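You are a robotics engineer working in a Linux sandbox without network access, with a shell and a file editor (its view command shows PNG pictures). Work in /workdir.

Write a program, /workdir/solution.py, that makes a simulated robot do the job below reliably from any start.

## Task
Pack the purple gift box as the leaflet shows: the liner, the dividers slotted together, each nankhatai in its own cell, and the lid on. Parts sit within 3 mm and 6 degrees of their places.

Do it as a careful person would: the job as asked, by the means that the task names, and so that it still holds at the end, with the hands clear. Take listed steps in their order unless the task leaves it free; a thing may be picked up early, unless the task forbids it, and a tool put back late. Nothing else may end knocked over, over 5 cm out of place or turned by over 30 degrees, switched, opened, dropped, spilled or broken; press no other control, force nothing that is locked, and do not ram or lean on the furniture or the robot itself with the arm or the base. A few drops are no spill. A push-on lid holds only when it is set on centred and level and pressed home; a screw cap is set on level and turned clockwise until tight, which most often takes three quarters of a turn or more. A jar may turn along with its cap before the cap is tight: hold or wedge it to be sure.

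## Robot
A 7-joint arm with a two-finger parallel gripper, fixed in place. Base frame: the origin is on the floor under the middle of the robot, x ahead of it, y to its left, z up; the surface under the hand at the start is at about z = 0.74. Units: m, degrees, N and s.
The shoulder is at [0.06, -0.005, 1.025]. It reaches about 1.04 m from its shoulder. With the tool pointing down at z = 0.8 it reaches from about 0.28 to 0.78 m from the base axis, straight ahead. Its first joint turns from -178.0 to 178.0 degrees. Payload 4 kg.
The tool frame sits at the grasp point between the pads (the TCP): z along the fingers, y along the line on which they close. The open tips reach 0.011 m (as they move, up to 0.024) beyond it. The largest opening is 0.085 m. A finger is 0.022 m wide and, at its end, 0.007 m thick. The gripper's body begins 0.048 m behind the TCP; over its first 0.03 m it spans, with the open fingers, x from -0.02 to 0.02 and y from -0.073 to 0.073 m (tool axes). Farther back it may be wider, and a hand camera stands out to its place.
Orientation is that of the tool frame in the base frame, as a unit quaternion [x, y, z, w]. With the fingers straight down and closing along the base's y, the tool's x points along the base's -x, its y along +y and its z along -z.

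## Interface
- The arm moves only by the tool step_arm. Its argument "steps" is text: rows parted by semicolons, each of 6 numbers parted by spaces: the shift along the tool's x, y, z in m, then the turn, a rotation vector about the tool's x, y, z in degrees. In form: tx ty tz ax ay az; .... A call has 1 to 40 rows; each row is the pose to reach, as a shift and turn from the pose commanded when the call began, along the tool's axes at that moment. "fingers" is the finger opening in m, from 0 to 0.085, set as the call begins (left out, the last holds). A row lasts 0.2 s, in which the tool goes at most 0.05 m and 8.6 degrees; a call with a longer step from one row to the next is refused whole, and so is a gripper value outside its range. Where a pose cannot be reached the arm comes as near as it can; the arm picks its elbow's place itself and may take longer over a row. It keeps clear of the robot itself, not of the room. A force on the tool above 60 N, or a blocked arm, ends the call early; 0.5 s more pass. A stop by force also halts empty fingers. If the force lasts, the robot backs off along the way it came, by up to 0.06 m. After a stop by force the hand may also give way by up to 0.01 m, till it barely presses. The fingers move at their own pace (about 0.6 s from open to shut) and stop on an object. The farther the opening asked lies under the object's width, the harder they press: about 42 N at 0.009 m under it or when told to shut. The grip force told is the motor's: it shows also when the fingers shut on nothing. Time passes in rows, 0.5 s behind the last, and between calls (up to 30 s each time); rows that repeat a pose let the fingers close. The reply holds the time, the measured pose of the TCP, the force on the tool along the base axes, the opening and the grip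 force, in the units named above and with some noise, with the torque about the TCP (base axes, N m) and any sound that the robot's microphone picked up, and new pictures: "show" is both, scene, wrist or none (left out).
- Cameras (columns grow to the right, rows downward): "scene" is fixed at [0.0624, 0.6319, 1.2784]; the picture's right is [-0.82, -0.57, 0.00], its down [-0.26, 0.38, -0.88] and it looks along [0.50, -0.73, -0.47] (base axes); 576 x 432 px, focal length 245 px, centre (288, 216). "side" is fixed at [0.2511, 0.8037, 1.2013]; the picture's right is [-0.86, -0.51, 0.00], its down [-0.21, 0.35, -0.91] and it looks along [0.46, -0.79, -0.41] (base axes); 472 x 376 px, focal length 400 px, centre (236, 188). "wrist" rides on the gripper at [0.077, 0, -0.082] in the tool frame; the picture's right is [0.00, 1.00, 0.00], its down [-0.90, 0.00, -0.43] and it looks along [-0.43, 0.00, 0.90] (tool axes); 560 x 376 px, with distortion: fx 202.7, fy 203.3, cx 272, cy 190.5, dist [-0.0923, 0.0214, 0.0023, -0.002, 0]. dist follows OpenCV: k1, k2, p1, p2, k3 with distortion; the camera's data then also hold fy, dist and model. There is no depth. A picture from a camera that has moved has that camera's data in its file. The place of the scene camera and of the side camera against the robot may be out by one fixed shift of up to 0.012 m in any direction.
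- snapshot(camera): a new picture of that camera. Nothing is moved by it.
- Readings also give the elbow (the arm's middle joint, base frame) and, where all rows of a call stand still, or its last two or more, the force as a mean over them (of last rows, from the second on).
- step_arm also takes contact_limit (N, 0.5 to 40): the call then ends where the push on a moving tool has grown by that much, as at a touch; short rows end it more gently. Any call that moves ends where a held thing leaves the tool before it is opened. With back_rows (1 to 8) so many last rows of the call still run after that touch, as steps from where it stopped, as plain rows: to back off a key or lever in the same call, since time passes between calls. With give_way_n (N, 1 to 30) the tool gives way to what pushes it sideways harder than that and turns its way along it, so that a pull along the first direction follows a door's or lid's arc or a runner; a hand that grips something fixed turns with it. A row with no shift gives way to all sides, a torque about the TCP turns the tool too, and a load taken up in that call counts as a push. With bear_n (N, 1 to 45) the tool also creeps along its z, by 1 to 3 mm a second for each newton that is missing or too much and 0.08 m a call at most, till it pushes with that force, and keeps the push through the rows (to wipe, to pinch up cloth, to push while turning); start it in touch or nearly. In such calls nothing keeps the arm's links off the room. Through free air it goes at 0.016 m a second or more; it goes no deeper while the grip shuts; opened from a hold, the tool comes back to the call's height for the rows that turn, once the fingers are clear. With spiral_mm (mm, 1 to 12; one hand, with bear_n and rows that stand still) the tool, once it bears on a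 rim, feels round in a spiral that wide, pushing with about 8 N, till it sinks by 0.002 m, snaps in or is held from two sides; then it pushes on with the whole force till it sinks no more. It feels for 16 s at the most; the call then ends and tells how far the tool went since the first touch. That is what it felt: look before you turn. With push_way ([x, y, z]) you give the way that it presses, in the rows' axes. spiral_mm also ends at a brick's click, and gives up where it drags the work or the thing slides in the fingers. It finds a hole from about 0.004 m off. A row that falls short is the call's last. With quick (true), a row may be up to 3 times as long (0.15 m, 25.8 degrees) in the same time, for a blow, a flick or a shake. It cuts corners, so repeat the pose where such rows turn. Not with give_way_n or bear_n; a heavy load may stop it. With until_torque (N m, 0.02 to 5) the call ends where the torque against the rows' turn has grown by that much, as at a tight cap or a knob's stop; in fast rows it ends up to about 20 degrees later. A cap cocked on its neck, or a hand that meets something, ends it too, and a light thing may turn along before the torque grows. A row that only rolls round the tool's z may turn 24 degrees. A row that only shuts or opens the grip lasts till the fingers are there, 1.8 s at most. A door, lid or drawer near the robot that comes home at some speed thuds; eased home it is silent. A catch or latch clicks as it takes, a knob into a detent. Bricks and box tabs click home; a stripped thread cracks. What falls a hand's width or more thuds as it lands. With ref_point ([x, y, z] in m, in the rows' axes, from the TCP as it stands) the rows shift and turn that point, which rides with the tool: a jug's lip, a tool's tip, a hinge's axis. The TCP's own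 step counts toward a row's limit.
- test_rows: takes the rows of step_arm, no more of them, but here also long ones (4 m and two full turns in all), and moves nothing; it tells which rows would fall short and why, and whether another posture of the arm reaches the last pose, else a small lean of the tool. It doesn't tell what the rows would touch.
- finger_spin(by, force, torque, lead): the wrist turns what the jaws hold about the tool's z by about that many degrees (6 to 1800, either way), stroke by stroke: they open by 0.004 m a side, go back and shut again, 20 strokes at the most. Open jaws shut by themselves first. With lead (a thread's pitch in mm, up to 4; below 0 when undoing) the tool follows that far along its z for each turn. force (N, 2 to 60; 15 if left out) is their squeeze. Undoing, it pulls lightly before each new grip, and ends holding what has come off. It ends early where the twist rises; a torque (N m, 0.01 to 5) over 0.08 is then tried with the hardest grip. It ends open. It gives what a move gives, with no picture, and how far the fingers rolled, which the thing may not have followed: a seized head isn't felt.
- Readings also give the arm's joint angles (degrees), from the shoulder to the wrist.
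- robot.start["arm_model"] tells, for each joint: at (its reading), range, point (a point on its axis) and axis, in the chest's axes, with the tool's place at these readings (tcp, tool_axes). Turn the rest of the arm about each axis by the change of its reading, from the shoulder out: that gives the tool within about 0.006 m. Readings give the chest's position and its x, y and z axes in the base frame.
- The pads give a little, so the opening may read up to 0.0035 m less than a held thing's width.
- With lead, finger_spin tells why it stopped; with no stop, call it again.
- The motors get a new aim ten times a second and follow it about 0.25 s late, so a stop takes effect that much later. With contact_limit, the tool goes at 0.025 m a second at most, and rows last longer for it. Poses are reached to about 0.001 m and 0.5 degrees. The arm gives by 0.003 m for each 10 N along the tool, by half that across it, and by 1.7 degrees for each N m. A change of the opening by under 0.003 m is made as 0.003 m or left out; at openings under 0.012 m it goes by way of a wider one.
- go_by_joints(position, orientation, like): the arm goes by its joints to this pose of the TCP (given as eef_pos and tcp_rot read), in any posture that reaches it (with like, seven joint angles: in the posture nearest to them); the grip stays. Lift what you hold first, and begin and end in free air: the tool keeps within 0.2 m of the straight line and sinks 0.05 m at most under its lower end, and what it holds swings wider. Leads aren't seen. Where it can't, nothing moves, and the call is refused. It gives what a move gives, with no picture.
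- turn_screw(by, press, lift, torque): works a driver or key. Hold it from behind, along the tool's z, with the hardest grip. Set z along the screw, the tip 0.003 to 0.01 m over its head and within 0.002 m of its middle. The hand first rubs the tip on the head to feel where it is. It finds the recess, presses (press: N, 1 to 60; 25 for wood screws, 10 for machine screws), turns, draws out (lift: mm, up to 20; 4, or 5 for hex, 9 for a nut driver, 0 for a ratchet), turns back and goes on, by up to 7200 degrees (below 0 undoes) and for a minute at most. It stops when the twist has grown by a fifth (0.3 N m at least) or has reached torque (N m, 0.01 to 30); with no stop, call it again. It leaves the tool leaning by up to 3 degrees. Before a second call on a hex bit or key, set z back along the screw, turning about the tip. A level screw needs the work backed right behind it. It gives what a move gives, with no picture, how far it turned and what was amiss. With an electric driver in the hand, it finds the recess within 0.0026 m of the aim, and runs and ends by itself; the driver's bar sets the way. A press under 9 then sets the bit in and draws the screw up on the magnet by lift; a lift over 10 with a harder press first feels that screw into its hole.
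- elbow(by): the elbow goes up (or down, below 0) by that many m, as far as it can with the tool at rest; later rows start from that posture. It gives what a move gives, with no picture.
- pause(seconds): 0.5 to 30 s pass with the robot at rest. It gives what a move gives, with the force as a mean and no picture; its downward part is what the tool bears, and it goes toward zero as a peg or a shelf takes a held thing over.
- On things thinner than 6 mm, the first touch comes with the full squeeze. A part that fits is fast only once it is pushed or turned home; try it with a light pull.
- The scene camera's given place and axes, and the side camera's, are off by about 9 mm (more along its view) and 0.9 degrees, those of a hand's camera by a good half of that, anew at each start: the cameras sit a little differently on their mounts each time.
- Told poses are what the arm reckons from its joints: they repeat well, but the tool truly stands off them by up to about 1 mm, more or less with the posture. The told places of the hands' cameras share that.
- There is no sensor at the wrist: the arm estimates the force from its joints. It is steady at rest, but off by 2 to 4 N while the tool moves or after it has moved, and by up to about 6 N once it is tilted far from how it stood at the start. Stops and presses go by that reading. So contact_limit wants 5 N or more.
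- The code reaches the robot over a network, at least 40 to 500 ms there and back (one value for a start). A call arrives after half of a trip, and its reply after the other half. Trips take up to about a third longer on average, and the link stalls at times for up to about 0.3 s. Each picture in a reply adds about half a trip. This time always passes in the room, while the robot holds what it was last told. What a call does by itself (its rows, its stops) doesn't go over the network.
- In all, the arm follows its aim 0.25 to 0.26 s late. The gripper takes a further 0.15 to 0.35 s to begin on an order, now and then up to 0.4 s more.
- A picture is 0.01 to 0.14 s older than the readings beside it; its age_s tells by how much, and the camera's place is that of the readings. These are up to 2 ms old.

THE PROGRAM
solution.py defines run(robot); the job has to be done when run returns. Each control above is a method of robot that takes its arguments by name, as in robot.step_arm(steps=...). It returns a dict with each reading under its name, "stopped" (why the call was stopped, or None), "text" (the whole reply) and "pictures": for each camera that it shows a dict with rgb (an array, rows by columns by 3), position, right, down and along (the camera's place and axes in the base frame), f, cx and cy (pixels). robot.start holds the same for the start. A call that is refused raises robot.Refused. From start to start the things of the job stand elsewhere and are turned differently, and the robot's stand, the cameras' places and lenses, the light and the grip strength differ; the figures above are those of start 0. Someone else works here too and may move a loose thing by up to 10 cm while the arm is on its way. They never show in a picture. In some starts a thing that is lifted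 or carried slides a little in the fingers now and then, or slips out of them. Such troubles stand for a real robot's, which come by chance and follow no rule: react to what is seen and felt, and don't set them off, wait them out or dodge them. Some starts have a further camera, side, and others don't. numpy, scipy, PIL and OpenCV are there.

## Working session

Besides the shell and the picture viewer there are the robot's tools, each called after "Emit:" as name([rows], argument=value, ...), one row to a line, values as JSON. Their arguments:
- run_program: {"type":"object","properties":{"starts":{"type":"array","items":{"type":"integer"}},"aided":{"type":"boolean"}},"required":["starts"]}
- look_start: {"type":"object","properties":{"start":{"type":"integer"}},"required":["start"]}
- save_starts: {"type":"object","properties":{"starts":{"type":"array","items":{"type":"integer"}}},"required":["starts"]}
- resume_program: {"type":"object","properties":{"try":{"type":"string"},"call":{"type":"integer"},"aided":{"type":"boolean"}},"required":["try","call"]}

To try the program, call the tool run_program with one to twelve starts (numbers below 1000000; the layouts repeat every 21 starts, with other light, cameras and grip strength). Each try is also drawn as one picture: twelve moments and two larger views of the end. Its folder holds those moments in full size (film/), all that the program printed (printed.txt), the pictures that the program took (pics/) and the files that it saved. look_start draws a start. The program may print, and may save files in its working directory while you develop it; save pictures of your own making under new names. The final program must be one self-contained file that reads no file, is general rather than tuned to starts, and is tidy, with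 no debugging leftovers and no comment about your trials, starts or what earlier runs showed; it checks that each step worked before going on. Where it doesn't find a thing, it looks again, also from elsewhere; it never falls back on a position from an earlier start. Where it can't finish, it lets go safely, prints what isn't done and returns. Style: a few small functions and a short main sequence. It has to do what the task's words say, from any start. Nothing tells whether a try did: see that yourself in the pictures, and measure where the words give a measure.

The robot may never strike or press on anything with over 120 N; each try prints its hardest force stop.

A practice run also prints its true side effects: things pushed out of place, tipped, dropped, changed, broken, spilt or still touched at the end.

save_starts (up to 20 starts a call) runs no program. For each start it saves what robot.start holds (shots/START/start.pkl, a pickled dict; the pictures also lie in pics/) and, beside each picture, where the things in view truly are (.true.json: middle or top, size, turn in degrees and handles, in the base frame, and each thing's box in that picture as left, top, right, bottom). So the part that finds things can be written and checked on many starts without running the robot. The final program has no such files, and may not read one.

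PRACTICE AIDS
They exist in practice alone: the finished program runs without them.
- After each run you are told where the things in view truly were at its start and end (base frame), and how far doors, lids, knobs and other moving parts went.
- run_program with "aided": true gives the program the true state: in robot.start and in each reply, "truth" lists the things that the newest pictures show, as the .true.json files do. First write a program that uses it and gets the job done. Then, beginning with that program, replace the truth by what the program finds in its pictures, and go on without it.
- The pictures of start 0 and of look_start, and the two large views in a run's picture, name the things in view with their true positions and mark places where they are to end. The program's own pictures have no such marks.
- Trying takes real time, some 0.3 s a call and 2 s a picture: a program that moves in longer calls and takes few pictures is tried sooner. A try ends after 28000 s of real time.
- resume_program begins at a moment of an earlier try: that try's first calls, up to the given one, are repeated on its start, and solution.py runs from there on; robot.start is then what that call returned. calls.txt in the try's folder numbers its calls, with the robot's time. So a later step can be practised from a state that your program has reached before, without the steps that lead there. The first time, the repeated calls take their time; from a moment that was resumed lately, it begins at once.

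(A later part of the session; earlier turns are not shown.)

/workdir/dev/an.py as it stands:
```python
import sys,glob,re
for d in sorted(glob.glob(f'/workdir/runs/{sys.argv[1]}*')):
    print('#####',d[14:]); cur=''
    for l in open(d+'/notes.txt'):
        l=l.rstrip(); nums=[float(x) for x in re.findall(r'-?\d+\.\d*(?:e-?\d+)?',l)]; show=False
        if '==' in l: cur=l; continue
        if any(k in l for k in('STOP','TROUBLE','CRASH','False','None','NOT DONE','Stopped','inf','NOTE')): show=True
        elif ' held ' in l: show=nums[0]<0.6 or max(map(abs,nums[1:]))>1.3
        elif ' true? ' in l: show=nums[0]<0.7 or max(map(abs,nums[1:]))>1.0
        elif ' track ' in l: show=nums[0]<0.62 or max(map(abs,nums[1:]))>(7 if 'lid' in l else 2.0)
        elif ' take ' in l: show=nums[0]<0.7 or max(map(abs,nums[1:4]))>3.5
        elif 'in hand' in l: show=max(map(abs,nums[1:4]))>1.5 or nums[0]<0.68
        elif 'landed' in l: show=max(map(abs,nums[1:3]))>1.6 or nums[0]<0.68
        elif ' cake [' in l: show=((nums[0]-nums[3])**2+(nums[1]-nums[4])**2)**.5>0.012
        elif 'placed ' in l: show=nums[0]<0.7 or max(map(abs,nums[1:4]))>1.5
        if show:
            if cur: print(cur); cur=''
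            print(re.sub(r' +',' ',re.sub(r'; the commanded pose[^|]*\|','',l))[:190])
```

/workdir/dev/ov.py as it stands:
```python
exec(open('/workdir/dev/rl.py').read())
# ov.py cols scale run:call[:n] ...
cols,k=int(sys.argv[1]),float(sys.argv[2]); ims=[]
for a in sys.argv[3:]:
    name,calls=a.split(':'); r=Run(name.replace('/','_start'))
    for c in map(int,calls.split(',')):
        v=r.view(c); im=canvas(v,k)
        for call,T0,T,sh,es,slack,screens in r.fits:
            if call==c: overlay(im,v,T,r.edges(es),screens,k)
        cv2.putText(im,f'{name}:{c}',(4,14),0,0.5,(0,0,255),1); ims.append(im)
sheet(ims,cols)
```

Emit:
run_program(starts=[94,95,96,97,98,99,100,101,102,103], aided=true)

```text
start 94: the program ran to its end; ended at 132 s after 57 calls; force stops 0; side effects: none; picture: runs/021_start94/film.png
truly, at the start (base frame, m): gift box middle [0.706, -0.083, 0.748], turned -89.0 degrees; gold liner middle [0.52, -0.361, 0.752], turned -90.0 degrees; long divider middle [0.553, -0.081, 0.755], turned -91.0 degrees; long divider middle [0.527, -0.081, 0.755], turned -91.0 degrees; short divider middle [0.501, -0.08, 0.755], turned -91.0 degrees; short divider middle [0.475, -0.08, 0.755], turned -91.0 degrees; short divider middle [0.449, -0.079, 0.755], turned -91.0 degrees; pistachio nankhatai middle [0.534, 0.23, 0.758], turned -90.0 degrees; pistachio nankhatai middle [0.602, 0.23, 0.758], turned -90.0 degrees; pistachio nankhatai middle [0.67, 0.23, 0.758], turned -90.0 degrees; pistachio nankhatai middle [0.738, 0.23, 0.758], turned -90.0 degrees; rose nankhatai middle [0.528, 0.122, 0.758], turned -102.0 degrees; rose nankhatai middle [0.602, 0.16, 0.758], turned -90.0 degrees; rose nankhatai middle [0.447,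 0.265, 0.754], turned -133.0 degrees; rose nankhatai middle [0.737, 0.101, 0.758], turned -42.0 degrees; cocoa nankhatai middle [0.595, 0.395, 0.754], turned -98.0 degrees
truly, at the end (base frame, m): gift box middle [0.706, -0.083, 0.748], turned -89.0 degrees; gold liner middle [0.517, -0.362, 0.752], turned -91.0 degrees; long divider middle [0.553, -0.081, 0.755], turned -91.0 degrees; long divider middle [0.527, -0.081, 0.755], turned -91.0 degrees; short divider middle [0.501, -0.08, 0.755], turned -91.0 degrees; short divider middle [0.475, -0.08, 0.755], turned -91.0 degrees; short divider middle [0.449, -0.079, 0.755], turned -91.0 degrees; pistachio nankhatai middle [0.534, 0.23, 0.758], turned -90.0 degrees; pistachio nankhatai middle [0.602, 0.23, 0.758], turned -90.0 degrees; pistachio nankhatai middle [0.67, 0.23, 0.758], turned -90.0 degrees; pistachio nankhatai middle [0.738, 0.23, 0.758], turned -90.0 degrees; rose nankhatai middle [0.528, 0.122, 0.758], turned -102.0 degrees; rose nankhatai middle [0.602, 0.16, 0.758], turned -90.0 degrees; rose nankhatai middle [0.447, 0.265, 0.754], turned -133.0 degrees; rose nankhatai middle [0.737, 0.101, 0.758], turned -42.0 degrees; cocoa nankhatai middle [0.595, 0.395, 0.754], turned -98.0 degrees

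start 95: the program ran to its end; ended at 548 s after 278 calls; force stops 0; side effects: none; picture: runs/021_start95/film.png
truly, at the start (base frame, m): gift box middle [0.744, -0.145, 0.748], turned -90.0 degrees; gold liner middle [0.573, -0.435, 0.752], turned -92.0 degrees; long divider middle [0.605, -0.158, 0.755], turned -82.0 degrees; long divider middle [0.579, -0.162, 0.755], turned -82.0 degrees; short divider middle [0.553, -0.165, 0.755], turned -82.0 degrees; short divider middle [0.527, -0.169, 0.755], turned -82.0 degrees; short divider middle [0.502, -0.173, 0.755], turned -82.0 degrees; pistachio nankhatai middle [0.643, 0.294, 0.754], turned -71.0 degrees; pistachio nankhatai middle [0.575, 0.042, 0.758], turned -175.0 degrees; pistachio nankhatai middle [0.981, 0.194, 0.754], turned 159.0 degrees; pistachio nankhatai middle [0.745, 0.182, 0.758], turned 93.0 degrees; rose nankhatai middle [0.492, 0.032, 0.754], turned -100.0 degrees; rose nankhatai middle [0.652, 0.11, 0.758], turned -90.0 degrees; rose nankhatai middle [0.72, 0.11, 0.758], turned -90.0 degrees; rose nankhatai middle [0.587, 0.134, 0.758], turned -79.0 degrees; cocoa nankhatai middle [0.49, 0.143, 0.754], turned 56.0 degrees
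truly, at the end (base frame, m): gift box middle [0.744, -0.145, 0.748], turned -90.0 degrees; gold liner middle [0.744, -0.145, 0.756], turned -90.0 degrees; long divider middle [0.771, -0.145, 0.753], turned -90.0 degrees; long divider middle [0.718, -0.145, 0.753], turned -90.0 degrees; short divider middle [0.745, -0.093, 0.753], turned 0.0 degrees; short divider middle [0.744, -0.197, 0.753], turned 0.0 degrees; short divider middle [0.744, -0.145, 0.753], turned 0.0 degrees; pistachio nankhatai middle [0.693, -0.067, 0.758], turned -101.0 degrees; pistachio nankhatai middle [0.691, -0.223, 0.758], turned 164.0 degrees; pistachio nankhatai middle [0.796, -0.067, 0.758], turned -169.0 degrees; pistachio nankhatai middle [0.796, -0.224, 0.758], turned 34.0 degrees; rose nankhatai middle [0.693, -0.119, 0.758], turned -118.0 degrees; rose nankhatai middle [0.745, -0.068, 0.758], turned -102.0 degrees; rose nankhatai middle [0.796, -0.172, 0.758], turned -132.0 degrees; rose nankhatai middle [0.743, -0.224, 0.758], turned -111.0 degrees; cocoa nankhatai middle [0.692, -0.171, 0.758], turned 35.0 degrees

start 96: the program ran to its end; ended at 641 s after 295 calls; force stops 0; side effects: none; picture: runs/021_start96/film.png
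truly, at the start (base frame, m): gift box middle [0.716, 0.051, 0.748], turned -37.0 degrees; gold liner middle [0.777, -0.269, 0.752], turned -47.0 degrees; long divider middle [0.604, -0.03, 0.755], turned -45.0 degrees; long divider middle [0.585, -0.048, 0.755], turned -45.0 degrees; short divider middle [0.567, -0.066, 0.755], turned -45.0 degrees; short divider middle [0.549, -0.085, 0.755], turned -45.0 degrees; short divider middle [0.53, -0.103, 0.755], turned -45.0 degrees; pistachio nankhatai middle [0.309, 0.111, 0.754], turned -108.0 degrees; pistachio nankhatai middle [0.586, 0.536, 0.754], turned -36.0 degrees; pistachio nankhatai middle [0.26, 0.195, 0.754], turned 138.0 degrees; pistachio nankhatai middle [0.506, 0.32, 0.758], turned 43.0 degrees; rose nankhatai middle [0.361, 0.066, 0.754], turned 131.0 degrees; rose nankhatai middle [0.454, 0.185, 0.758], turned -45.0 degrees; rose nankhatai middle [0.379, 0.143, 0.758], turned -128.0 degrees; rose nankhatai middle [0.55, 0.281, 0.758], turned -45.0 degrees; cocoa nankhatai middle [0.455, 0.088, 0.758], turned -45.0 degrees
truly, at the end (base frame, m): gift box middle [0.716, 0.051, 0.748], turned -37.0 degrees; gold liner middle [0.716, 0.051, 0.756], turned -37.0 degrees; long divider middle [0.732, 0.072, 0.753], turned -37.0 degrees; long divider middle [0.701, 0.03, 0.753], turned -37.0 degrees; short divider middle [0.675, 0.082, 0.753], turned 53.0 degrees; short divider middle [0.758, 0.02, 0.753], turned 53.0 degrees; pistachio nankhatai middle [0.748, -0.037, 0.758], turned -27.0 degrees; pistachio nankhatai middle [0.685, 0.139, 0.758], turned -71.0 degrees; pistachio nankhatai middle [0.623, 0.056, 0.758], turned -19.0 degrees; pistachio nankhatai middle [0.81, 0.045, 0.758], turned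 45.0 degrees; rose nankhatai middle [0.664, 0.024, 0.758], turned 173.0 degrees; rose nankhatai middle [0.654, 0.097, 0.758], turned -109.0 degrees; rose nankhatai middle [0.778, 0.004, 0.758], turned -173.0 degrees; rose nankhatai middle [0.768, 0.076, 0.758], turned -24.0 degrees; cocoa nankhatai middle [0.738, 0.035, 0.758], turned -48.0 degrees; cocoa nankhatai middle [0.706, -0.006, 0.758], turned -121.0 degrees

start 97: the program ran to its end; ended at 550 s after 293 calls; force stops 0; side effects: none; picture: runs/021_start97/film.png
truly, at the start (base frame, m): gift box middle [0.686, 0.068, 0.748], turned -50.0 degrees; gold liner middle [0.762, -0.251, 0.752], turned -36.0 degrees; long divider middle [0.604, -0.03, 0.755], turned -45.0 degrees; long divider middle [0.585, -0.048, 0.755], turned -45.0 degrees; short divider middle [0.567, -0.066, 0.755], turned -45.0 degrees; short divider middle [0.549, -0.085, 0.755], turned -45.0 degrees; short divider middle [0.53, -0.103, 0.755], turned -45.0 degrees; pistachio nankhatai middle [0.6, 0.25, 0.758], turned -126.0 degrees; pistachio nankhatai middle [0.598, 0.473, 0.754], turned -22.0 degrees; pistachio nankhatai middle [0.554, 0.178, 0.758], turned 31.0 degrees; pistachio nankhatai middle [0.47, 0.31, 0.758], turned -150.0 degrees; rose nankhatai middle [0.259, 0.338, 0.754], turned -156.0 degrees; rose nankhatai middle [0.454, 0.185, 0.758], turned -45.0 degrees; rose nankhatai middle [0.502, 0.233, 0.758], turned -45.0 degrees; rose nankhatai middle [0.558, 0.401, 0.754], turned 151.0 degrees; cocoa nankhatai middle [0.301, 0.262, 0.754], turned 35.0 degrees
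truly, at the end (base frame, m): gift box middle [0.686, 0.067, 0.748], turned -50.0 degrees; gold liner middle [0.685, 0.067, 0.756], turned -50.0 degrees; long divider middle [0.705, 0.084, 0.753], turned -50.0 degrees; long divider middle [0.665, 0.05, 0.753], turned -50.0 degrees; short divider middle [0.652, 0.106, 0.753], turned 40.0 degrees; short divider middle [0.719, 0.027, 0.753], turned 40.0 degrees; short divider middle [0.686, 0.067, 0.753], turned 40.0 degrees; pistachio nankhatai middle [0.775, 0.04, 0.758], turned -154.0 degrees; pistachio nankhatai middle [0.676, 0.16, 0.758], turned -52.0 degrees; pistachio nankhatai middle [0.595, 0.093, 0.758], turned 20.0 degrees; pistachio nankhatai middle [0.696, -0.026, 0.758], turned 166.0 degrees; rose nankhatai middle [0.628, 0.053, 0.758], turned -170.0 degrees; rose nankhatai middle [0.736, 0.007, 0.758], turned -121.0 degrees; rose nankhatai middle [0.635, 0.126, 0.758], turned -125.0 degrees; rose nankhatai middle [0.742, 0.081, 0.758], turned 152.0 degrees; cocoa nankhatai middle [0.669, 0.086, 0.758], turned -16.0 degrees

start 98: the program ran to its end; ended at 603 s after 310 calls; force stops 0; side effects: none; picture: runs/021_start98/film.png
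truly, at the start (base frame, m): gift box middle [0.767, -0.005, 0.748], turned -47.0 degrees; gold liner middle [0.854, -0.344, 0.752], turned -47.0 degrees; long divider middle [0.694, -0.12, 0.755], turned -46.0 degrees; long divider middle [0.675, -0.139, 0.755], turned -46.0 degrees; short divider middle [0.656, -0.157, 0.755], turned -46.0 degrees; short divider middle [0.638, -0.175, 0.755], turned -46.0 degrees; short divider middle [0.619, -0.193, 0.755], turned -46.0 degrees; pistachio nankhatai middle [0.396, 0.231, 0.754], turned 119.0 degrees; pistachio nankhatai middle [0.489, -0.057, 0.754], turned 75.0 degrees; pistachio nankhatai middle [0.398, 0.025, 0.754], turned -158.0 degrees; pistachio nankhatai middle [0.537, 0.252, 0.758], turned -31.0 degrees; rose nankhatai middle [0.426, 0.122, 0.758], turned 75.0 degrees; rose nankhatai middle [0.525, 0.115, 0.758], turned -45.0 degrees; rose nankhatai middle [0.352, 0.167, 0.754], turned -74.0 degrees; rose nankhatai middle [0.621, 0.211, 0.758], turned -45.0 degrees; cocoa nankhatai middle [0.549, 0.03, 0.758], turned -122.0 degrees
truly, at the end (base frame, m): gift box middle [0.767, -0.005, 0.748], turned -47.0 degrees; gold liner middle [0.767, -0.005, 0.756], turned -47.0 degrees; long divider middle [0.786, 0.013, 0.753], turned -47.0 degrees; long divider middle [0.748, -0.022, 0.753], turned -47.0 degrees; short divider middle [0.731, 0.033, 0.753], turned 43.0 degrees; short divider middle [0.802, -0.043, 0.753], turned 43.0 degrees; short divider middle [0.767, -0.005, 0.753], turned 43.0 degrees; pistachio nankhatai middle [0.675, 0.017, 0.758], turned 79.0 degrees; pistachio nankhatai middle [0.858, -0.026, 0.758], turned 77.0 degrees; pistachio nankhatai middle [0.782, -0.097, 0.758],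 turned -167.0 degrees; pistachio nankhatai middle [0.753, 0.087, 0.758], turned -44.0 degrees; rose nankhatai middle [0.82, -0.062, 0.758], turned 54.0 degrees; rose nankhatai middle [0.714, 0.052, 0.758], turned -104.0 degrees; rose nankhatai middle [0.711, -0.021, 0.758], turned -59.0 degrees; rose nankhatai middle [0.824, 0.012, 0.758], turned -52.0 degrees; cocoa nankhatai middle [0.746, -0.06, 0.758], turned -81.0 degrees

start 99: the program ran to its end; ended at 580 s after 282 calls; force stops 0; side effects: none; picture: runs/021_start99/film.png
truly, at the start (base frame, m): gift box middle [0.7, -0.093, 0.748], turned -93.0 degrees; gold liner middle [0.507, -0.402, 0.752], turned -87.0 degrees; long divider middle [0.556, -0.113, 0.755], turned -93.0 degrees; long divider middle [0.53, -0.111, 0.755], turned -93.0 degrees; short divider middle [0.504, -0.11, 0.755], turned -93.0 degrees; short divider middle [0.478, -0.108, 0.755], turned -93.0 degrees; short divider middle [0.452, -0.107, 0.755], turned -93.0 degrees; pistachio nankhatai middle [0.519, 0.323, 0.754], turned 88.0 degrees; pistachio nankhatai middle [0.653, 0.221, 0.758], turned -75.0 degrees; pistachio nankhatai middle [0.811, 0.263, 0.754], turned 70.0 degrees; pistachio nankhatai middle [0.618, 0.337, 0.754], turned 137.0 degrees; rose nankhatai middle [0.536, 0.079, 0.758], turned 105.0 degrees; rose nankhatai middle [0.602, 0.16, 0.758], turned -90.0 degrees; rose nankhatai middle [0.45, 0.079, 0.754], turned 76.0 degrees; rose nankhatai middle [0.738, 0.16, 0.758], turned -90.0 degrees; cocoa nankhatai middle [0.446, 0.175, 0.754], turned -173.0 degrees
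truly, at the end (base frame, m): gift box middle [0.701, -0.093, 0.748], turned -93.0 degrees; gold liner middle [0.701, -0.093, 0.756], turned -93.0 degrees; long divider middle [0.727, -0.094, 0.753], turned -93.0 degrees; long divider middle [0.674, -0.091, 0.753], turned -93.0 degrees; short divider middle [0.703, -0.04, 0.753], turned -3.0 degrees; short divider middle [0.698, -0.144, 0.753], turned -3.0 degrees; short divider middle [0.701, -0.092, 0.753], turned -3.0 degrees; pistachio nankhatai middle [0.644, -0.168, 0.758], turned 37.0 degrees; pistachio nankhatai middle [0.653, -0.012, 0.758], turned -101.0 degrees; pistachio nankhatai middle [0.756, -0.018, 0.758], turned 94.0 degrees; pistachio nankhatai middle [0.748, -0.174, 0.758], turned 84.0 degrees; rose nankhatai middle [0.697, -0.171, 0.758], turned 78.0 degrees; rose nankhatai middle [0.705, -0.016, 0.758], turned -108.0 degrees; rose nankhatai middle [0.65, -0.064, 0.758], turned 59.0 degrees; rose nankhatai middle [0.751, -0.121, 0.758], turned -105.0 degrees; cocoa nankhatai middle [0.647, -0.116, 0.758], turned 160.0 degrees

start 100: the program ran to its end; ended at 603 s after 284 calls; force stops 0; side effects: none; picture: runs/021_start100/film.png
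truly, at the start (base frame, m): gift box middle [0.695, -0.11, 0.748], turned -98.0 degrees; gold liner middle [0.515, -0.4, 0.752], turned -90.0 degrees; long divider middle [0.556, -0.098, 0.755], turned -90.0 degrees; long divider middle [0.53, -0.098, 0.755], turned -90.0 degrees; short divider middle [0.504, -0.098, 0.755], turned -90.0 degrees; short divider middle [0.478, -0.098, 0.755], turned -90.0 degrees; short divider middle [0.452, -0.098, 0.755], turned -90.0 degrees; pistachio nankhatai middle [0.534, 0.23, 0.758], turned -90.0 degrees; pistachio nankhatai middle [0.58, 0.091, 0.758], turned 153.0 degrees; pistachio nankhatai middle [0.67, 0.23, 0.758], turned -90.0 degrees; pistachio nankhatai middle [0.75, 0.145, 0.758], turned -43.0 degrees; rose nankhatai middle [0.534, 0.16, 0.758], turned -90.0 degrees; rose nankhatai middle [0.602, 0.16, 0.758], turned -90.0 degrees; rose nankhatai middle [0.735, 0.237, 0.758], turned 127.0 degrees; rose nankhatai middle [0.448, 0.151, 0.754], turned -21.0 degrees; cocoa nankhatai middle [0.674, 0.115, 0.758], turned -81.0 degrees
truly, at the end (base frame, m): gift box middle [0.695, -0.11, 0.748], turned -98.0 degrees; gold liner middle [0.696, -0.111, 0.756], turned -98.0 degrees; long divider middle [0.721, -0.114, 0.753], turned -98.0 degrees; long divider middle [0.67, -0.107, 0.753], turned -98.0 degrees; short divider middle [0.703, -0.059, 0.753], turned -8.0 degrees; short divider middle [0.688, -0.162, 0.753], turned -8.0 degrees; short divider middle [0.696, -0.11, 0.753], turned -8.0 degrees; pistachio nankhatai middle [0.655, -0.026, 0.758], turned -125.0 degrees; pistachio nankhatai middle [0.632, -0.18, 0.758], turned 121.0 degrees; pistachio nankhatai middle [0.736, -0.195, 0.758], turned -118.0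 degrees; pistachio nankhatai middle [0.758, -0.041, 0.758], turned -66.0 degrees; rose nankhatai middle [0.683, -0.188, 0.758], turned -132.0 degrees; rose nankhatai middle [0.706, -0.034, 0.758], turned -113.0 degrees; rose nankhatai middle [0.743, -0.144, 0.758], turned 98.0 degrees; rose nankhatai middle [0.648, -0.077, 0.758], turned -65.0 degrees; cocoa nankhatai middle [0.75, -0.093, 0.758], turned -101.0 degrees

start 101: the program ran to its end; ended at 156 s after 57 calls; force stops 0; side effects: none; picture: runs/021_start101/film.png
truly, at the start (base frame, m): gift box middle [0.638, 0.032, 0.748], turned -101.0 degrees; gold liner middle [0.471, -0.233, 0.752], turned -98.0 degrees; long divider middle [0.502, 0.052, 0.755], turned -87.0 degrees; long divider middle [0.476, 0.05, 0.755], turned -87.0 degrees; short divider middle [0.45, 0.049, 0.755], turned -87.0 degrees; short divider middle [0.424, 0.047, 0.755], turned -87.0 degrees; short divider middle [0.398, 0.045, 0.755], turned -87.0 degrees; pistachio nankhatai middle [0.484, 0.38, 0.758], turned -90.0 degrees; pistachio nankhatai middle [0.56, 0.535, 0.754], turned -81.0 degrees; pistachio nankhatai middle [0.484, 0.491, 0.754], turned 120.0 degrees; pistachio nankhatai middle [0.483, 0.24, 0.758], turned -174.0 degrees; rose nankhatai middle [0.484, 0.31, 0.758], turned -90.0 degrees; rose nankhatai middle [0.552, 0.31, 0.758], turned -90.0 degrees; rose nankhatai middle [0.609, 0.351, 0.758], turned -4.0 degrees; rose nankhatai middle [0.691, 0.251, 0.758], turned -179.0 degrees; cocoa nankhatai middle [0.393, 0.251, 0.754], turned -115.0 degrees
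truly, at the end (base frame, m): gift box middle [0.638, 0.032, 0.748], turned -101.0 degrees; gold liner middle [0.469, -0.234, 0.752], turned -98.0 degrees; long divider middle [0.502, 0.052, 0.755], turned -87.0 degrees; long divider middle [0.476, 0.05, 0.755], turned -87.0 degrees; short divider middle [0.45, 0.049, 0.755], turned -87.0 degrees; short divider middle [0.424, 0.047, 0.755], turned -87.0 degrees; short divider middle [0.398, 0.045, 0.755], turned -87.0 degrees; pistachio nankhatai middle [0.484, 0.38, 0.758], turned -90.0 degrees; pistachio nankhatai middle [0.56, 0.535, 0.754], turned -81.0 degrees; pistachio nankhatai middle [0.484, 0.491, 0.754], turned 120.0 degrees; pistachio nankhatai middle [0.483, 0.24, 0.758], turned -174.0 degrees; rose nankhatai middle [0.484, 0.31, 0.758], turned -90.0 degrees; rose nankhatai middle [0.552, 0.31, 0.758], turned -90.0 degrees; rose nankhatai middle [0.609, 0.351, 0.758], turned -4.0 degrees; rose nankhatai middle [0.691, 0.251, 0.758], turned -179.0 degrees; cocoa nankhatai middle [0.393, 0.251, 0.754], turned -115.0 degrees

start 102: the program ran to its end; ended at 540 s after 283 calls; force stops 0; side effects: none; picture: runs/021_start102/film.png
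truly, at the start (base frame, m): gift box middle [0.707, 0.073, 0.748], turned -42.0 degrees; gold liner middle [0.764, -0.235, 0.752], turned -40.0 degrees; long divider middle [0.618, -0.046, 0.755], turned -45.0 degrees; long divider middle [0.6, -0.065, 0.755], turned -45.0 degrees; short divider middle [0.581, -0.083, 0.755], turned -45.0 degrees; short divider middle [0.563, -0.101, 0.755], turned -45.0 degrees; short divider middle [0.544, -0.12, 0.755], turned -45.0 degrees; pistachio nankhatai middle [0.438, -0.009, 0.754], turned -55.0 degrees; pistachio nankhatai middle [0.404, 0.235, 0.758], turned -45.0 degrees; pistachio nankhatai middle [0.453, 0.283, 0.758], turned -45.0 degrees; pistachio nankhatai middle [0.293, 0.317, 0.754], turned 157.0 degrees; rose nankhatai middle [0.406, 0.137, 0.758], turned -45.0 degrees; rose nankhatai middle [0.454, 0.185, 0.758], turned -45.0 degrees; rose nankhatai middle [0.313, 0.103, 0.754], turned 165.0 degrees; rose nankhatai middle [0.489, 0.342, 0.758], turned -6.0 degrees; cocoa nankhatai middle [0.465, 0.074, 0.758], turned 158.0 degrees
truly, at the end (base frame, m): gift box middle [0.707, 0.073, 0.748], turned -42.0 degrees; gold liner middle [0.707, 0.073, 0.756], turned -42.0 degrees; long divider middle [0.724, 0.093, 0.753], turned -42.0 degrees; long divider middle [0.689, 0.054, 0.753], turned -42.0 degrees; short divider middle [0.668, 0.108, 0.753], turned 48.0 degrees; short divider middle [0.745, 0.039, 0.753], turned 48.0 degrees; short divider middle [0.707, 0.073, 0.753], turned 48.0 degrees; pistachio nankhatai middle [0.73, -0.017, 0.758], turned -53.0 degrees; pistachio nankhatai middle [0.799, 0.06, 0.758], turned -74.0 degrees; pistachio nankhatai middle [0.683, 0.164, 0.758], turned -61.0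 degrees; pistachio nankhatai middle [0.613, 0.087, 0.758], turned 105.0 degrees; rose nankhatai middle [0.765, 0.021, 0.758], turned -109.0 degrees; rose nankhatai middle [0.649, 0.125, 0.758], turned -113.0 degrees; rose nankhatai middle [0.652, 0.052, 0.758], turned -56.0 degrees; rose nankhatai middle [0.76, 0.094, 0.758], turned 3.0 degrees; cocoa nankhatai middle [0.691, 0.016, 0.758], turned -166.0 degrees

start 103: the program ran to its end; ended at 151 s after 55 calls; force stops 0; side effects: none; picture: runs/021_start103/film.png
truly, at the start (base frame, m): gift box middle [0.658, -0.17, 0.748], turned -93.0 degrees; gold liner middle [0.454, -0.404, 0.752], turned -92.0 degrees; long divider middle [0.506, -0.148, 0.755], turned -90.0 degrees; long divider middle [0.48, -0.148, 0.755], turned -90.0 degrees; short divider middle [0.454, -0.148, 0.755], turned -90.0 degrees; short divider middle [0.428, -0.148, 0.755], turned -90.0 degrees; short divider middle [0.402, -0.148, 0.755], turned -90.0 degrees; pistachio nankhatai middle [0.383, 0.202, 0.754], turned 39.0 degrees; pistachio nankhatai middle [0.669, 0.197, 0.758], turned 162.0 degrees; pistachio nankhatai middle [0.405, 0.044, 0.754], turned -13.0 degrees; pistachio nankhatai middle [0.404, 0.111, 0.754], turned -166.0 degrees; rose nankhatai middle [0.608, 0.166, 0.758], turned -87.0 degrees; rose nankhatai middle [0.552, 0.11, 0.758], turned -90.0 degrees; rose nankhatai middle [0.62, 0.11, 0.758], turned -90.0 degrees; rose nankhatai middle [0.688, 0.11, 0.758], turned -90.0 degrees; cocoa nankhatai middle [0.569, 0.334, 0.754], turned -26.0 degrees
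truly, at the end (base frame, m): gift box middle [0.658, -0.17, 0.748], turned -93.0 degrees; gold liner middle [0.468, -0.472, 0.752], turned -93.0 degrees; long divider middle [0.506, -0.148, 0.755], turned -90.0 degrees; long divider middle [0.48, -0.148, 0.755], turned -90.0 degrees; short divider middle [0.454, -0.148, 0.755], turned -90.0 degrees; short divider middle [0.428, -0.148, 0.755], turned -90.0 degrees; short divider middle [0.402, -0.148, 0.755], turned -90.0 degrees; pistachio nankhatai middle [0.383, 0.202, 0.754], turned 39.0 degrees; pistachio nankhatai middle [0.669, 0.197, 0.758], turned 162.0 degrees; pistachio nankhatai middle [0.405, 0.044, 0.754], turned -13.0 degrees; pistachio nankhatai middle [0.404, 0.111, 0.754], turned -166.0 degrees; rose nankhatai middle [0.608, 0.166, 0.758], turned -87.0 degrees; rose nankhatai middle [0.552, 0.11, 0.758], turned -90.0 degrees; rose nankhatai middle [0.62, 0.11, 0.758], turned -90.0 degrees; rose nankhatai middle [0.688, 0.11, 0.758], turned -90.0 degrees; cocoa nankhatai middle [0.569, 0.334, 0.754], turned -26.0 degrees
```

```bash
cd /workdir && python3 dev/an.py 021 | cut -c1-150 | awk '{k=$0; gsub(/^\[[0-9]+\] /,"",k); print}' | head -120
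```

```text
##### 021_start100
[29] == long divider
[44] placed 0.50 [ 0.67 -0.359] 0.01 [ 3.795 29.613 236.448]
[44] == long divider
[60] placed 0.50 [0.562 0.101] -0.04 [ 3.103 -21.704 236.417]
[158] == rose nankhatai in row 1, column 3
[165] track liner 0.60 [ 0.122 -0.08 0. ] -0.11 0.0
[263] == lid
[265] take lid 0.67 [-0.127 0.105 0. ] [ 0.72 -0.374 0.74 ] 89.9458197806069
[282] true? 1.00 [-0.743 -1.04 0.525] [ 0.025 -0.008 0.234]
##### 021_start101
[10] == liner
[15] held 0.00 [0.88 0.241 0. ] [-0. -0. -0.131]
[15] TROUBLE liner: it does not sit in the fingers as it should
[19] NOT DONE
[24] held 0.00 [-1.391 0.628 0. ] [-0. -0. -0.122]
[24] TROUBLE liner: it does not sit in the fingers as it should
[28] NOT DONE
[33] held 0.00 [-0. 0.469 0. ] [-0. 0. -0.055]
[33] TROUBLE liner: it does not sit in the fingers as it should
[37] NOT DONE
[42] held 0.00 [2.491 0.12 0. ] [-0. -0. -0.169]
[42] TROUBLE liner: it does not sit in the fingers as it should
[46] NOT DONE
[51] held 0.00 [0.014 0.951 0. ] [-0. 0. -0.499]
[51] TROUBLE liner: it does not sit in the fingers as it should
[55] NOT DONE
[55] Stopped, as the liner did not work. Not done: liner; long divider; long divider; short divider; short divider; short divider; pistachio nankhatai
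##### 021_start102
[28] == long divider
[45] placed 0.50 [-0.508 -0.457] 0.09 [ -3.021 33.157 233.9 ]
[132] == pistachio nankhatai in row 3, column 1
[139] track liner 0.50 [-0.292 -0.625 -0. ] -0.01 0.0
[185] == rose nankhatai in row 2, column 4
[192] track liner 0.00 [-0.242 -0.599 0. ] -0.00 0.0
[212] == cocoa nankhatai in row 1, column 2
[219] track liner 0.60 [-0.334 -0.599 0. ] -0.22 0.0
[267] == lid
[268] track lid 1.00 [-21.197 -7.305 0. ] 0.09 0.0
[281] true? 1.00 [-0.056 -1.045 0.778] [-0.039 -0.017 -0.2 ]
##### 021_start103
[10] == liner
[12] take liner 0.00 [0. 0. 0.] [ 0.454 -0.405 0.74 ] 87.75656507931247
[12] TROUBLE liner: it is no longer where it was
[16] track liner 1.00 [ 14.947 -67.383 0. ] -0.51 0.0
[17] NOT DONE
[22] held 0.00 [4.8 0.375 0. ] [-0. -0. -0.359]
[22] TROUBLE liner: it does not sit in the fingers as it should
[26] NOT DONE
[31] held 0.05 [8.989 0.154 0. ] [-0. -0. -0.501]
[31] TROUBLE liner: it does not sit in the fingers as it should
[35] NOT DONE
[40] held 0.00 [-0.015 0.259 0. ] [-0. 0. -0.248]
[40] TROUBLE liner: it does not sit in the fingers as it should
[44] NOT DONE
[49] held 0.05 [9.083 0.216 0. ] [-0. -0. -0.216]
[49] TROUBLE liner: it does not sit in the fingers as it should
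[53] NOT DONE
[53] Stopped, as the liner did not work. Not done: liner; long divider; long divider; short divider; short divider; short divider; pistachio nankhatai
##### 021_start94
[10] == liner
[15] held 0.00 [ 0.003 0.704 -0. ] [ 0. -0. -0.122]
[15] TROUBLE liner: it does not sit in the fingers as it should
[19] NOT DONE
[24] held 0.07 [2.473 0.569 0. ] [-0. -0. -0.228]
[24] TROUBLE liner: it does not sit in the fingers as it should
[28] NOT DONE
[33] held 0.00 [ 0.025 0.445 -0. ] [0. 0. 0.135]
[33] TROUBLE liner: it does not sit in the fingers as it should
[37] NOT DONE
[42] held 0.00 [ 0.01 0.503 -0. ] [ 0. 0. -0.099]
[42] TROUBLE liner: it does not sit in the fingers as it should
[46] NOT DONE
[51] held 0.00 [ 0.011 0.177 -0. ] [ 0. 0. -0.107]
[51] TROUBLE liner: it does not sit in the fingers as it should
[55] NOT DONE
[55] Stopped, as the liner did not work. Not done: liner; long divider; long divider; short divider; short divider; short divider; pistachio nankhatai
##### 021_start95
[10] == liner
[15] held 0.65 [-0.227 2.475 0. ] [-0. -0. -0.401]
[26] == long divider
[42] placed 0.50 [ 0.071 -0.517] -0.02 [ 4.645 30.217 228.64 ]
[42] == long divider
[58] placed 0.50 [-0.519 0.186] -0.10 [ 4.775 -21.434 229.117]
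[143] == pistachio nankhatai in row 3, column 4
[150] track liner 0.00 [0. 0. 0.] 0.00 0.0
[262] == lid
[263] track lid 1.00 [-12.03 10.378 0.896] -2.19 0.0
##### 021_start96
[76] == short divider
[83] held 1.00 [ 0. 0.186 -2.754] [-0. 0. 0.461]
[185] == rose nankhatai in row 2, column 4
[192] track liner 0.40 [-0.081 -0.4 -0. ] -0.06 0.0
[250] == cocoa nankhatai in row 3, column 3
[252] again 0.34331143 False
[252] TROUBLE cocoa nankhatai in row 3, column 3: it is no longer where it was
[256] landed 0.33197352 False
[256] NOT DONE
[257] NOTE gone from [0.621 0.227 0.74 ]
[275] == lid
[276] track lid 1.00 [-9.557 -3.773 0. ] 0.11 0.0
[282] held 1.00 [-0.208 -0.475 0.099] [-0.251 -0.384 -2.415]
##### 021_start97
[10] == liner
[11] track liner 1.00 [-2.295 0.792 -0. ] -0.13 0.0
[42] == long divider
[61] placed 0.50 [-0.411 0.061] -0.01 [ 1.254 -19.386 226.76 ]
[91] == short divider
[93] take short divider 0.50 [-0.016 0.412 0. ] [ 0.565 -0.067 0.746] 135.48125335446636
[161] == rose nankhatai in row 1, column 3
[163] again 0.3207894 False
[163] TROUBLE rose nankhatai in row 1, column 3: it is no longer where it was
[167] landed 0.3865156 False
[167] NOT DONE
[168] NOTE gone from [0.258 0.337 0.74 ]
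[195] == rose nankhatai in row 2, column 4
[202] track liner 0.00 [ 1.576 -1.9 0. ] -0.24 0.0
[274] == lid
[275] track lid 1.00 [-11.075 -3.005 0. ] 0.41 0.0
##### 021_start98
```

```bash
cd /workdir && python3 dev/an.py 021 | cut -c1-150 | sed -n '120,200p'; grep -h -A9 "== liner" runs/021_start{94,95,96,97,98,99,100,102}/notes.txt | grep "grip\|held" | cut -c1-120; OMP_NUM_THREADS=1 python3 dev/ov.py 3 1 021/94:12,15 021/103:22 021/95:15,17 021/96:17
```

```text
##### 021_start98
[10] == liner
[17] held 0.80 [-0.134 0.524 -5.689] [ 0. -0. -0.1]
[27] == long divider
[42] placed 0.50 [-0.762 -0.225] 0.08 [ 6.422 30.258 232.292]
[42] == long divider
[44] take long divider 0.00 [0.002 0.563 0. ] [ 0.678 -0.144 0.746] 134.33570838109213
[44] TROUBLE long divider: it is no longer where it was
[48] placed 0.04 [ 6.062 -2.641] 0.06 [ 7.38 -22.736 232.351]
[48] NOT DONE
[50] take long divider 0.00 [0.001 0.167 0. ] [ 0.679 -0.143 0.746] 134.31876415074254
[50] TROUBLE long divider: it is no longer where it was
[54] placed 0.04 [ 6.644 -3.095] 0.44 [ 6.455 -22.397 232.42 ]
[54] NOT DONE
[56] take long divider 0.00 [0.001 0.147 0. ] [ 0.679 -0.143 0.746] 134.37345365128846
[56] TROUBLE long divider: it is no longer where it was
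[60] placed 0.04 [ 6.769 -0.749] -0.85 [ 7.247 -23.551 232.269]
[60] NOT DONE
[62] take long divider 0.00 [0.002 0.402 0. ] [ 0.678 -0.144 0.746] 134.36129686497162
[62] TROUBLE long divider: it is no longer where it was
[66] placed 0.04 [6.765 0.788] -1.72 [ 7.024 -22.808 232.77 ]
[66] NOT DONE
[68] take long divider 1.00 [ 3.58 0.232 -0. ] [ 0.675 -0.139 0.746] 134.39378220823414
[109] == short divider
[116] held 1.00 [ 0. -0.014 -2.806] [ 0. -0. -0.083]
[149] == pistachio nankhatai in row 3, column 1
[156] track liner 0.40 [ 0.279 -0.163 -0. ] -0.19 0.0
[176] == rose nankhatai in row 1, column 3
[183] track liner 0.50 [-0.233 -0.215 0. ] -0.01 0.0
[203] == rose nankhatai in row 2, column 4
[210] track liner 0.00 [ 0.041 -0.218 0. ] -0.01 0.0
[230] == cocoa nankhatai in row 1, column 2
[232] again 0.31392476 False
[232] TROUBLE cocoa nankhatai in row 1, column 2: it is no longer where it was
[236] landed 0.32909754 False
[236] NOT DONE
[237] NOTE gone from [0.482 0.176 0.744]
[291] == lid
[292] track lid 0.98 [-18.512 4.144 0. ] 0.05 0.0
[308] true? 1.00 [-1.075 -0.897 0.691] [ 0.08 -0.007 -0.382]
##### 021_start99
[11]    grip 21.6 [((0.523), ([-47.,   0.,   0.,   0.])), ((0.575), ([-81.,  -0.,  -0.,   0.]))]
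[15]    held 0.00 [ 0.003  0.704 -0.   ] [ 0.    -0.    -0.122]
[11]    grip 23.5 [((0.61), ([-48.,  -0.,  -0.,   0.])), ((0.621), ([-77.,  -0.,  -0.,   0.]))]
[15]    held 0.65 [-0.227  2.475  0.   ] [-0.    -0.    -0.401]
[17]    held 0.94 [-0.048  0.132 -0.704] [0.    0.    0.113]
[22]    held 1.00 [-0.008  0.011 -0.077] [0.    0.    0.017]
[11]    grip 27.8 [((0.705), ([-22.,   0.,  -6.,   0.])), ((0.586), ([-38.,  -0.,  -6.,   0.]))]
[15]    held 1.00 [ 0.104  0.188 -0.   ] [ 0.   -0.   -0.03]
[17]    held 1.00 [-0.152  0.08  -0.765] [ 0.    -0.     0.074]
[25]    held 0.97 [-0.01  -0.005 -0.037] [ 0.    -0.    -0.011]
[11]    grip 27.4 [((0.696), ([-11.,  -0.,  -6.,   0.])), ((0.551), ([-55.,  -0.,  -6.,   0.]))]
[15]    held 1.00 [0.177 0.284 0.   ] [-0.    -0.     0.028]
[17]    held 1.00 [ 0.024  0.165 -0.105] [0.    0.    0.079]
[24]    held 1.00 [ 0.015 -0.028  0.103] [ 0.     0.    -0.021]
[11]    grip 48.8 [((0.697), ([-23.,   0., -27.,   0.])), ((0.552), ([-53.,   0., -27.,   0.]))]
[15]    held 0.98 [ 0.283 -0.774  0.   ] [-0.     0.     0.102]
[17]    held 0.80 [-0.134  0.524 -5.689] [ 0.  -0.  -0.1]
[23]    held 1.00 [-0.013 -0.034 -0.039] [ 0.    -0.    -0.047]
[11]    grip 21.8 [((0.548), ([-39.,  -0.,   0.,   0.])), ((0.572), ([-85.,  -0.,   0.,   0.]))]
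[15]    held 1.00 [-0.247 -0.833  0.   ] [-0.    -0.    -0.284]
[17]    held 0.93 [ 0.023  0.215 -0.281] [0.   0.   0.12]
[11]    grip 22.2 [((0.551), ([-44.,  -0.,  -0.,   0.])), ((0.571), ([-89.,  -0.,  -0.,   0.]))]
[15]    held 0.90 [ 0.087 -0.143 -0.   ] [0.    0.    0.104]
[17]    held 0.87 [-0.173  0.053 -1.008] [0.    0.    0.055]
[25]    held 1.00 [0.005 0.022 0.018] [0.    0.    0.012]
[11]    grip 24.9 [((0.703), ([-17.,   0.,  -3.,   0.])), ((0.589), ([-45.,  -0.,  -3.,   0.]))]
[15]    held 0.97 [ 0.187 -0.271  0.   ] [-0.    -0.     0.043]
[17]    held 0.94 [-0.044  0.08  -0.662] [0.   0.   0.14]
[24]    held 0.81 [-0.029 -0.016 -0.044] [ 0.    -0.    -0.009]
```

View /workdir/v/a.png

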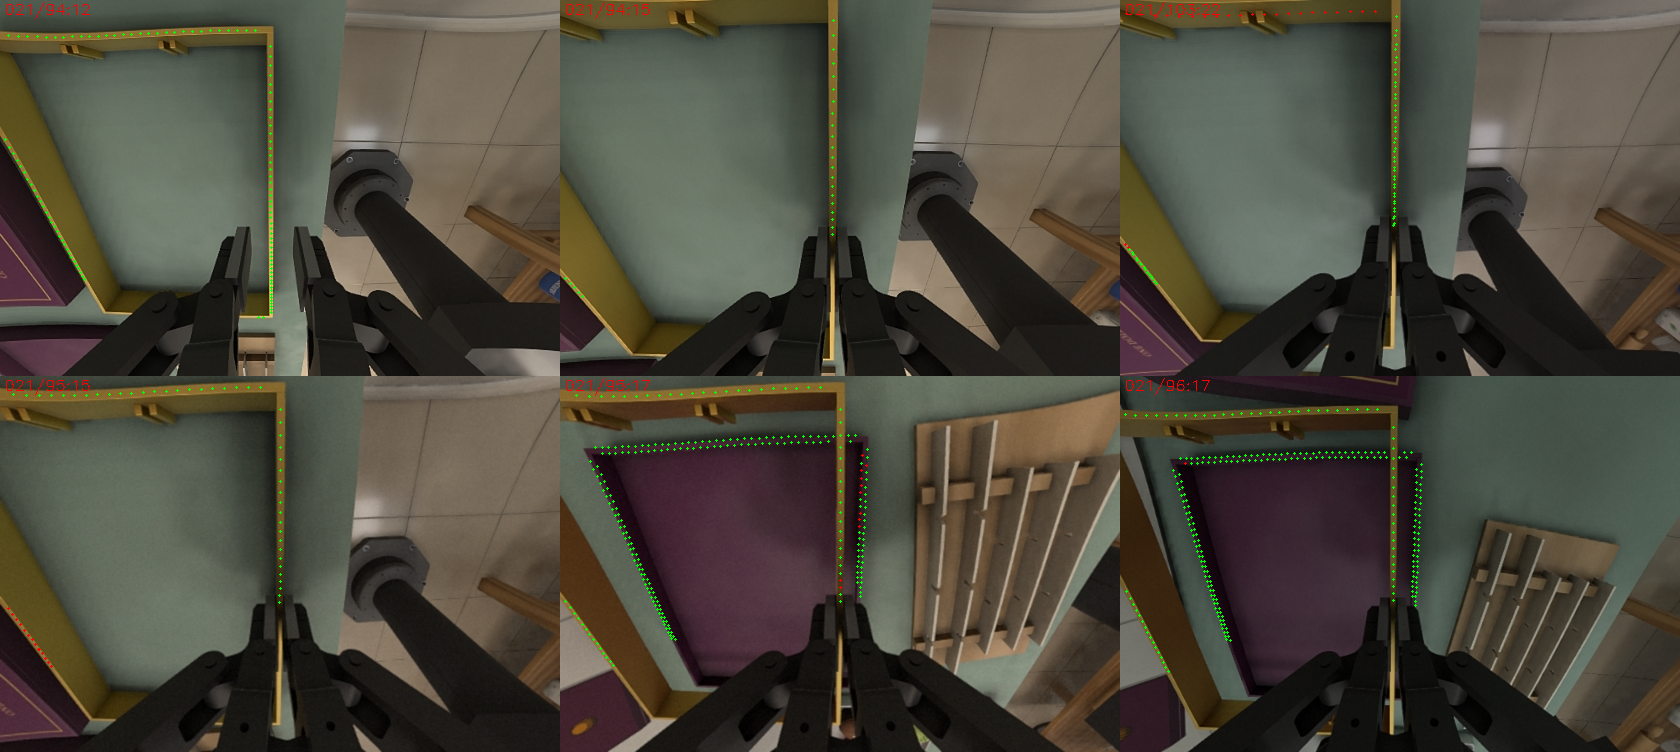

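```bash
cd /workdir && sed -n '/^\[42\] ==/,/^\[48\]/p' runs/021_start98/notes.txt | cut -c1-130; grep "^\[67\]\|^\[28\]" runs/021_start98/notes.txt | cut -c1-130; OMP_NUM_THREADS=1 python3 dev/ov.py 3 1 021/98:43,44,42
```

```text
[42] == long divider
[43]    find rack 0.97
[43]    divider 0.205 0.93 [ 0.679 -0.143  0.746] 134.5
[43]    divider 0.153 0.98 [ 0.656 -0.157  0.746] 134.5
[43]    divider 0.153 0.98 [ 0.619 -0.194  0.746] 134.5
[43]    divider 0.153 0.98 [ 0.637 -0.175  0.746] 134.5
[43]    grip 39.4 [((0.555), ([-39.,  -0., -18.,   0.])), ((0.624), ([-52.,  -0., -18.,   0.]))]
[44]    take long divider 0.00 [0.002 0.563 0.   ] [ 0.678 -0.144  0.746] 134.33570838109213
[44] TROUBLE long divider: it is no longer where it was
[48]    track liner 1.00 [-0.23  -0.081  0.   ] -0.04 0.0
[28]    find rack 0.91
[28]    divider 0.205 0.96 [ 0.675 -0.139  0.746] 134.0
[28]    divider 0.205 0.93 [ 0.693 -0.121  0.746] 134.0
[28]    divider 0.153 0.98 [ 0.656 -0.157  0.746] 134.0
[28]    divider 0.153 0.98 [ 0.637 -0.175  0.746] 134.0
[28]    divider 0.153 0.98 [ 0.619 -0.193  0.746] 134.0
[28]    grip 40.4 [((0.568), ([-42.,  -0., -18.,   0.])), ((0.666), ([-55.,  -0., -18.,   0.]))]
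[67]    find rack 0.96
[67]    divider 0.205 0.91 [ 0.677 -0.142  0.746] 134.5
[67]    divider 0.153 0.98 [ 0.656 -0.157  0.746] 134.5
[67]    divider 0.153 0.98 [ 0.619 -0.194  0.746] 134.5
[67]    divider 0.153 0.98 [ 0.637 -0.175  0.746] 134.5
[67]    grip 39.4 [((0.553), ([-39.,  -0., -18.,   0.])), ((0.624), ([-52.,  -0., -18.,   0.]))]
```

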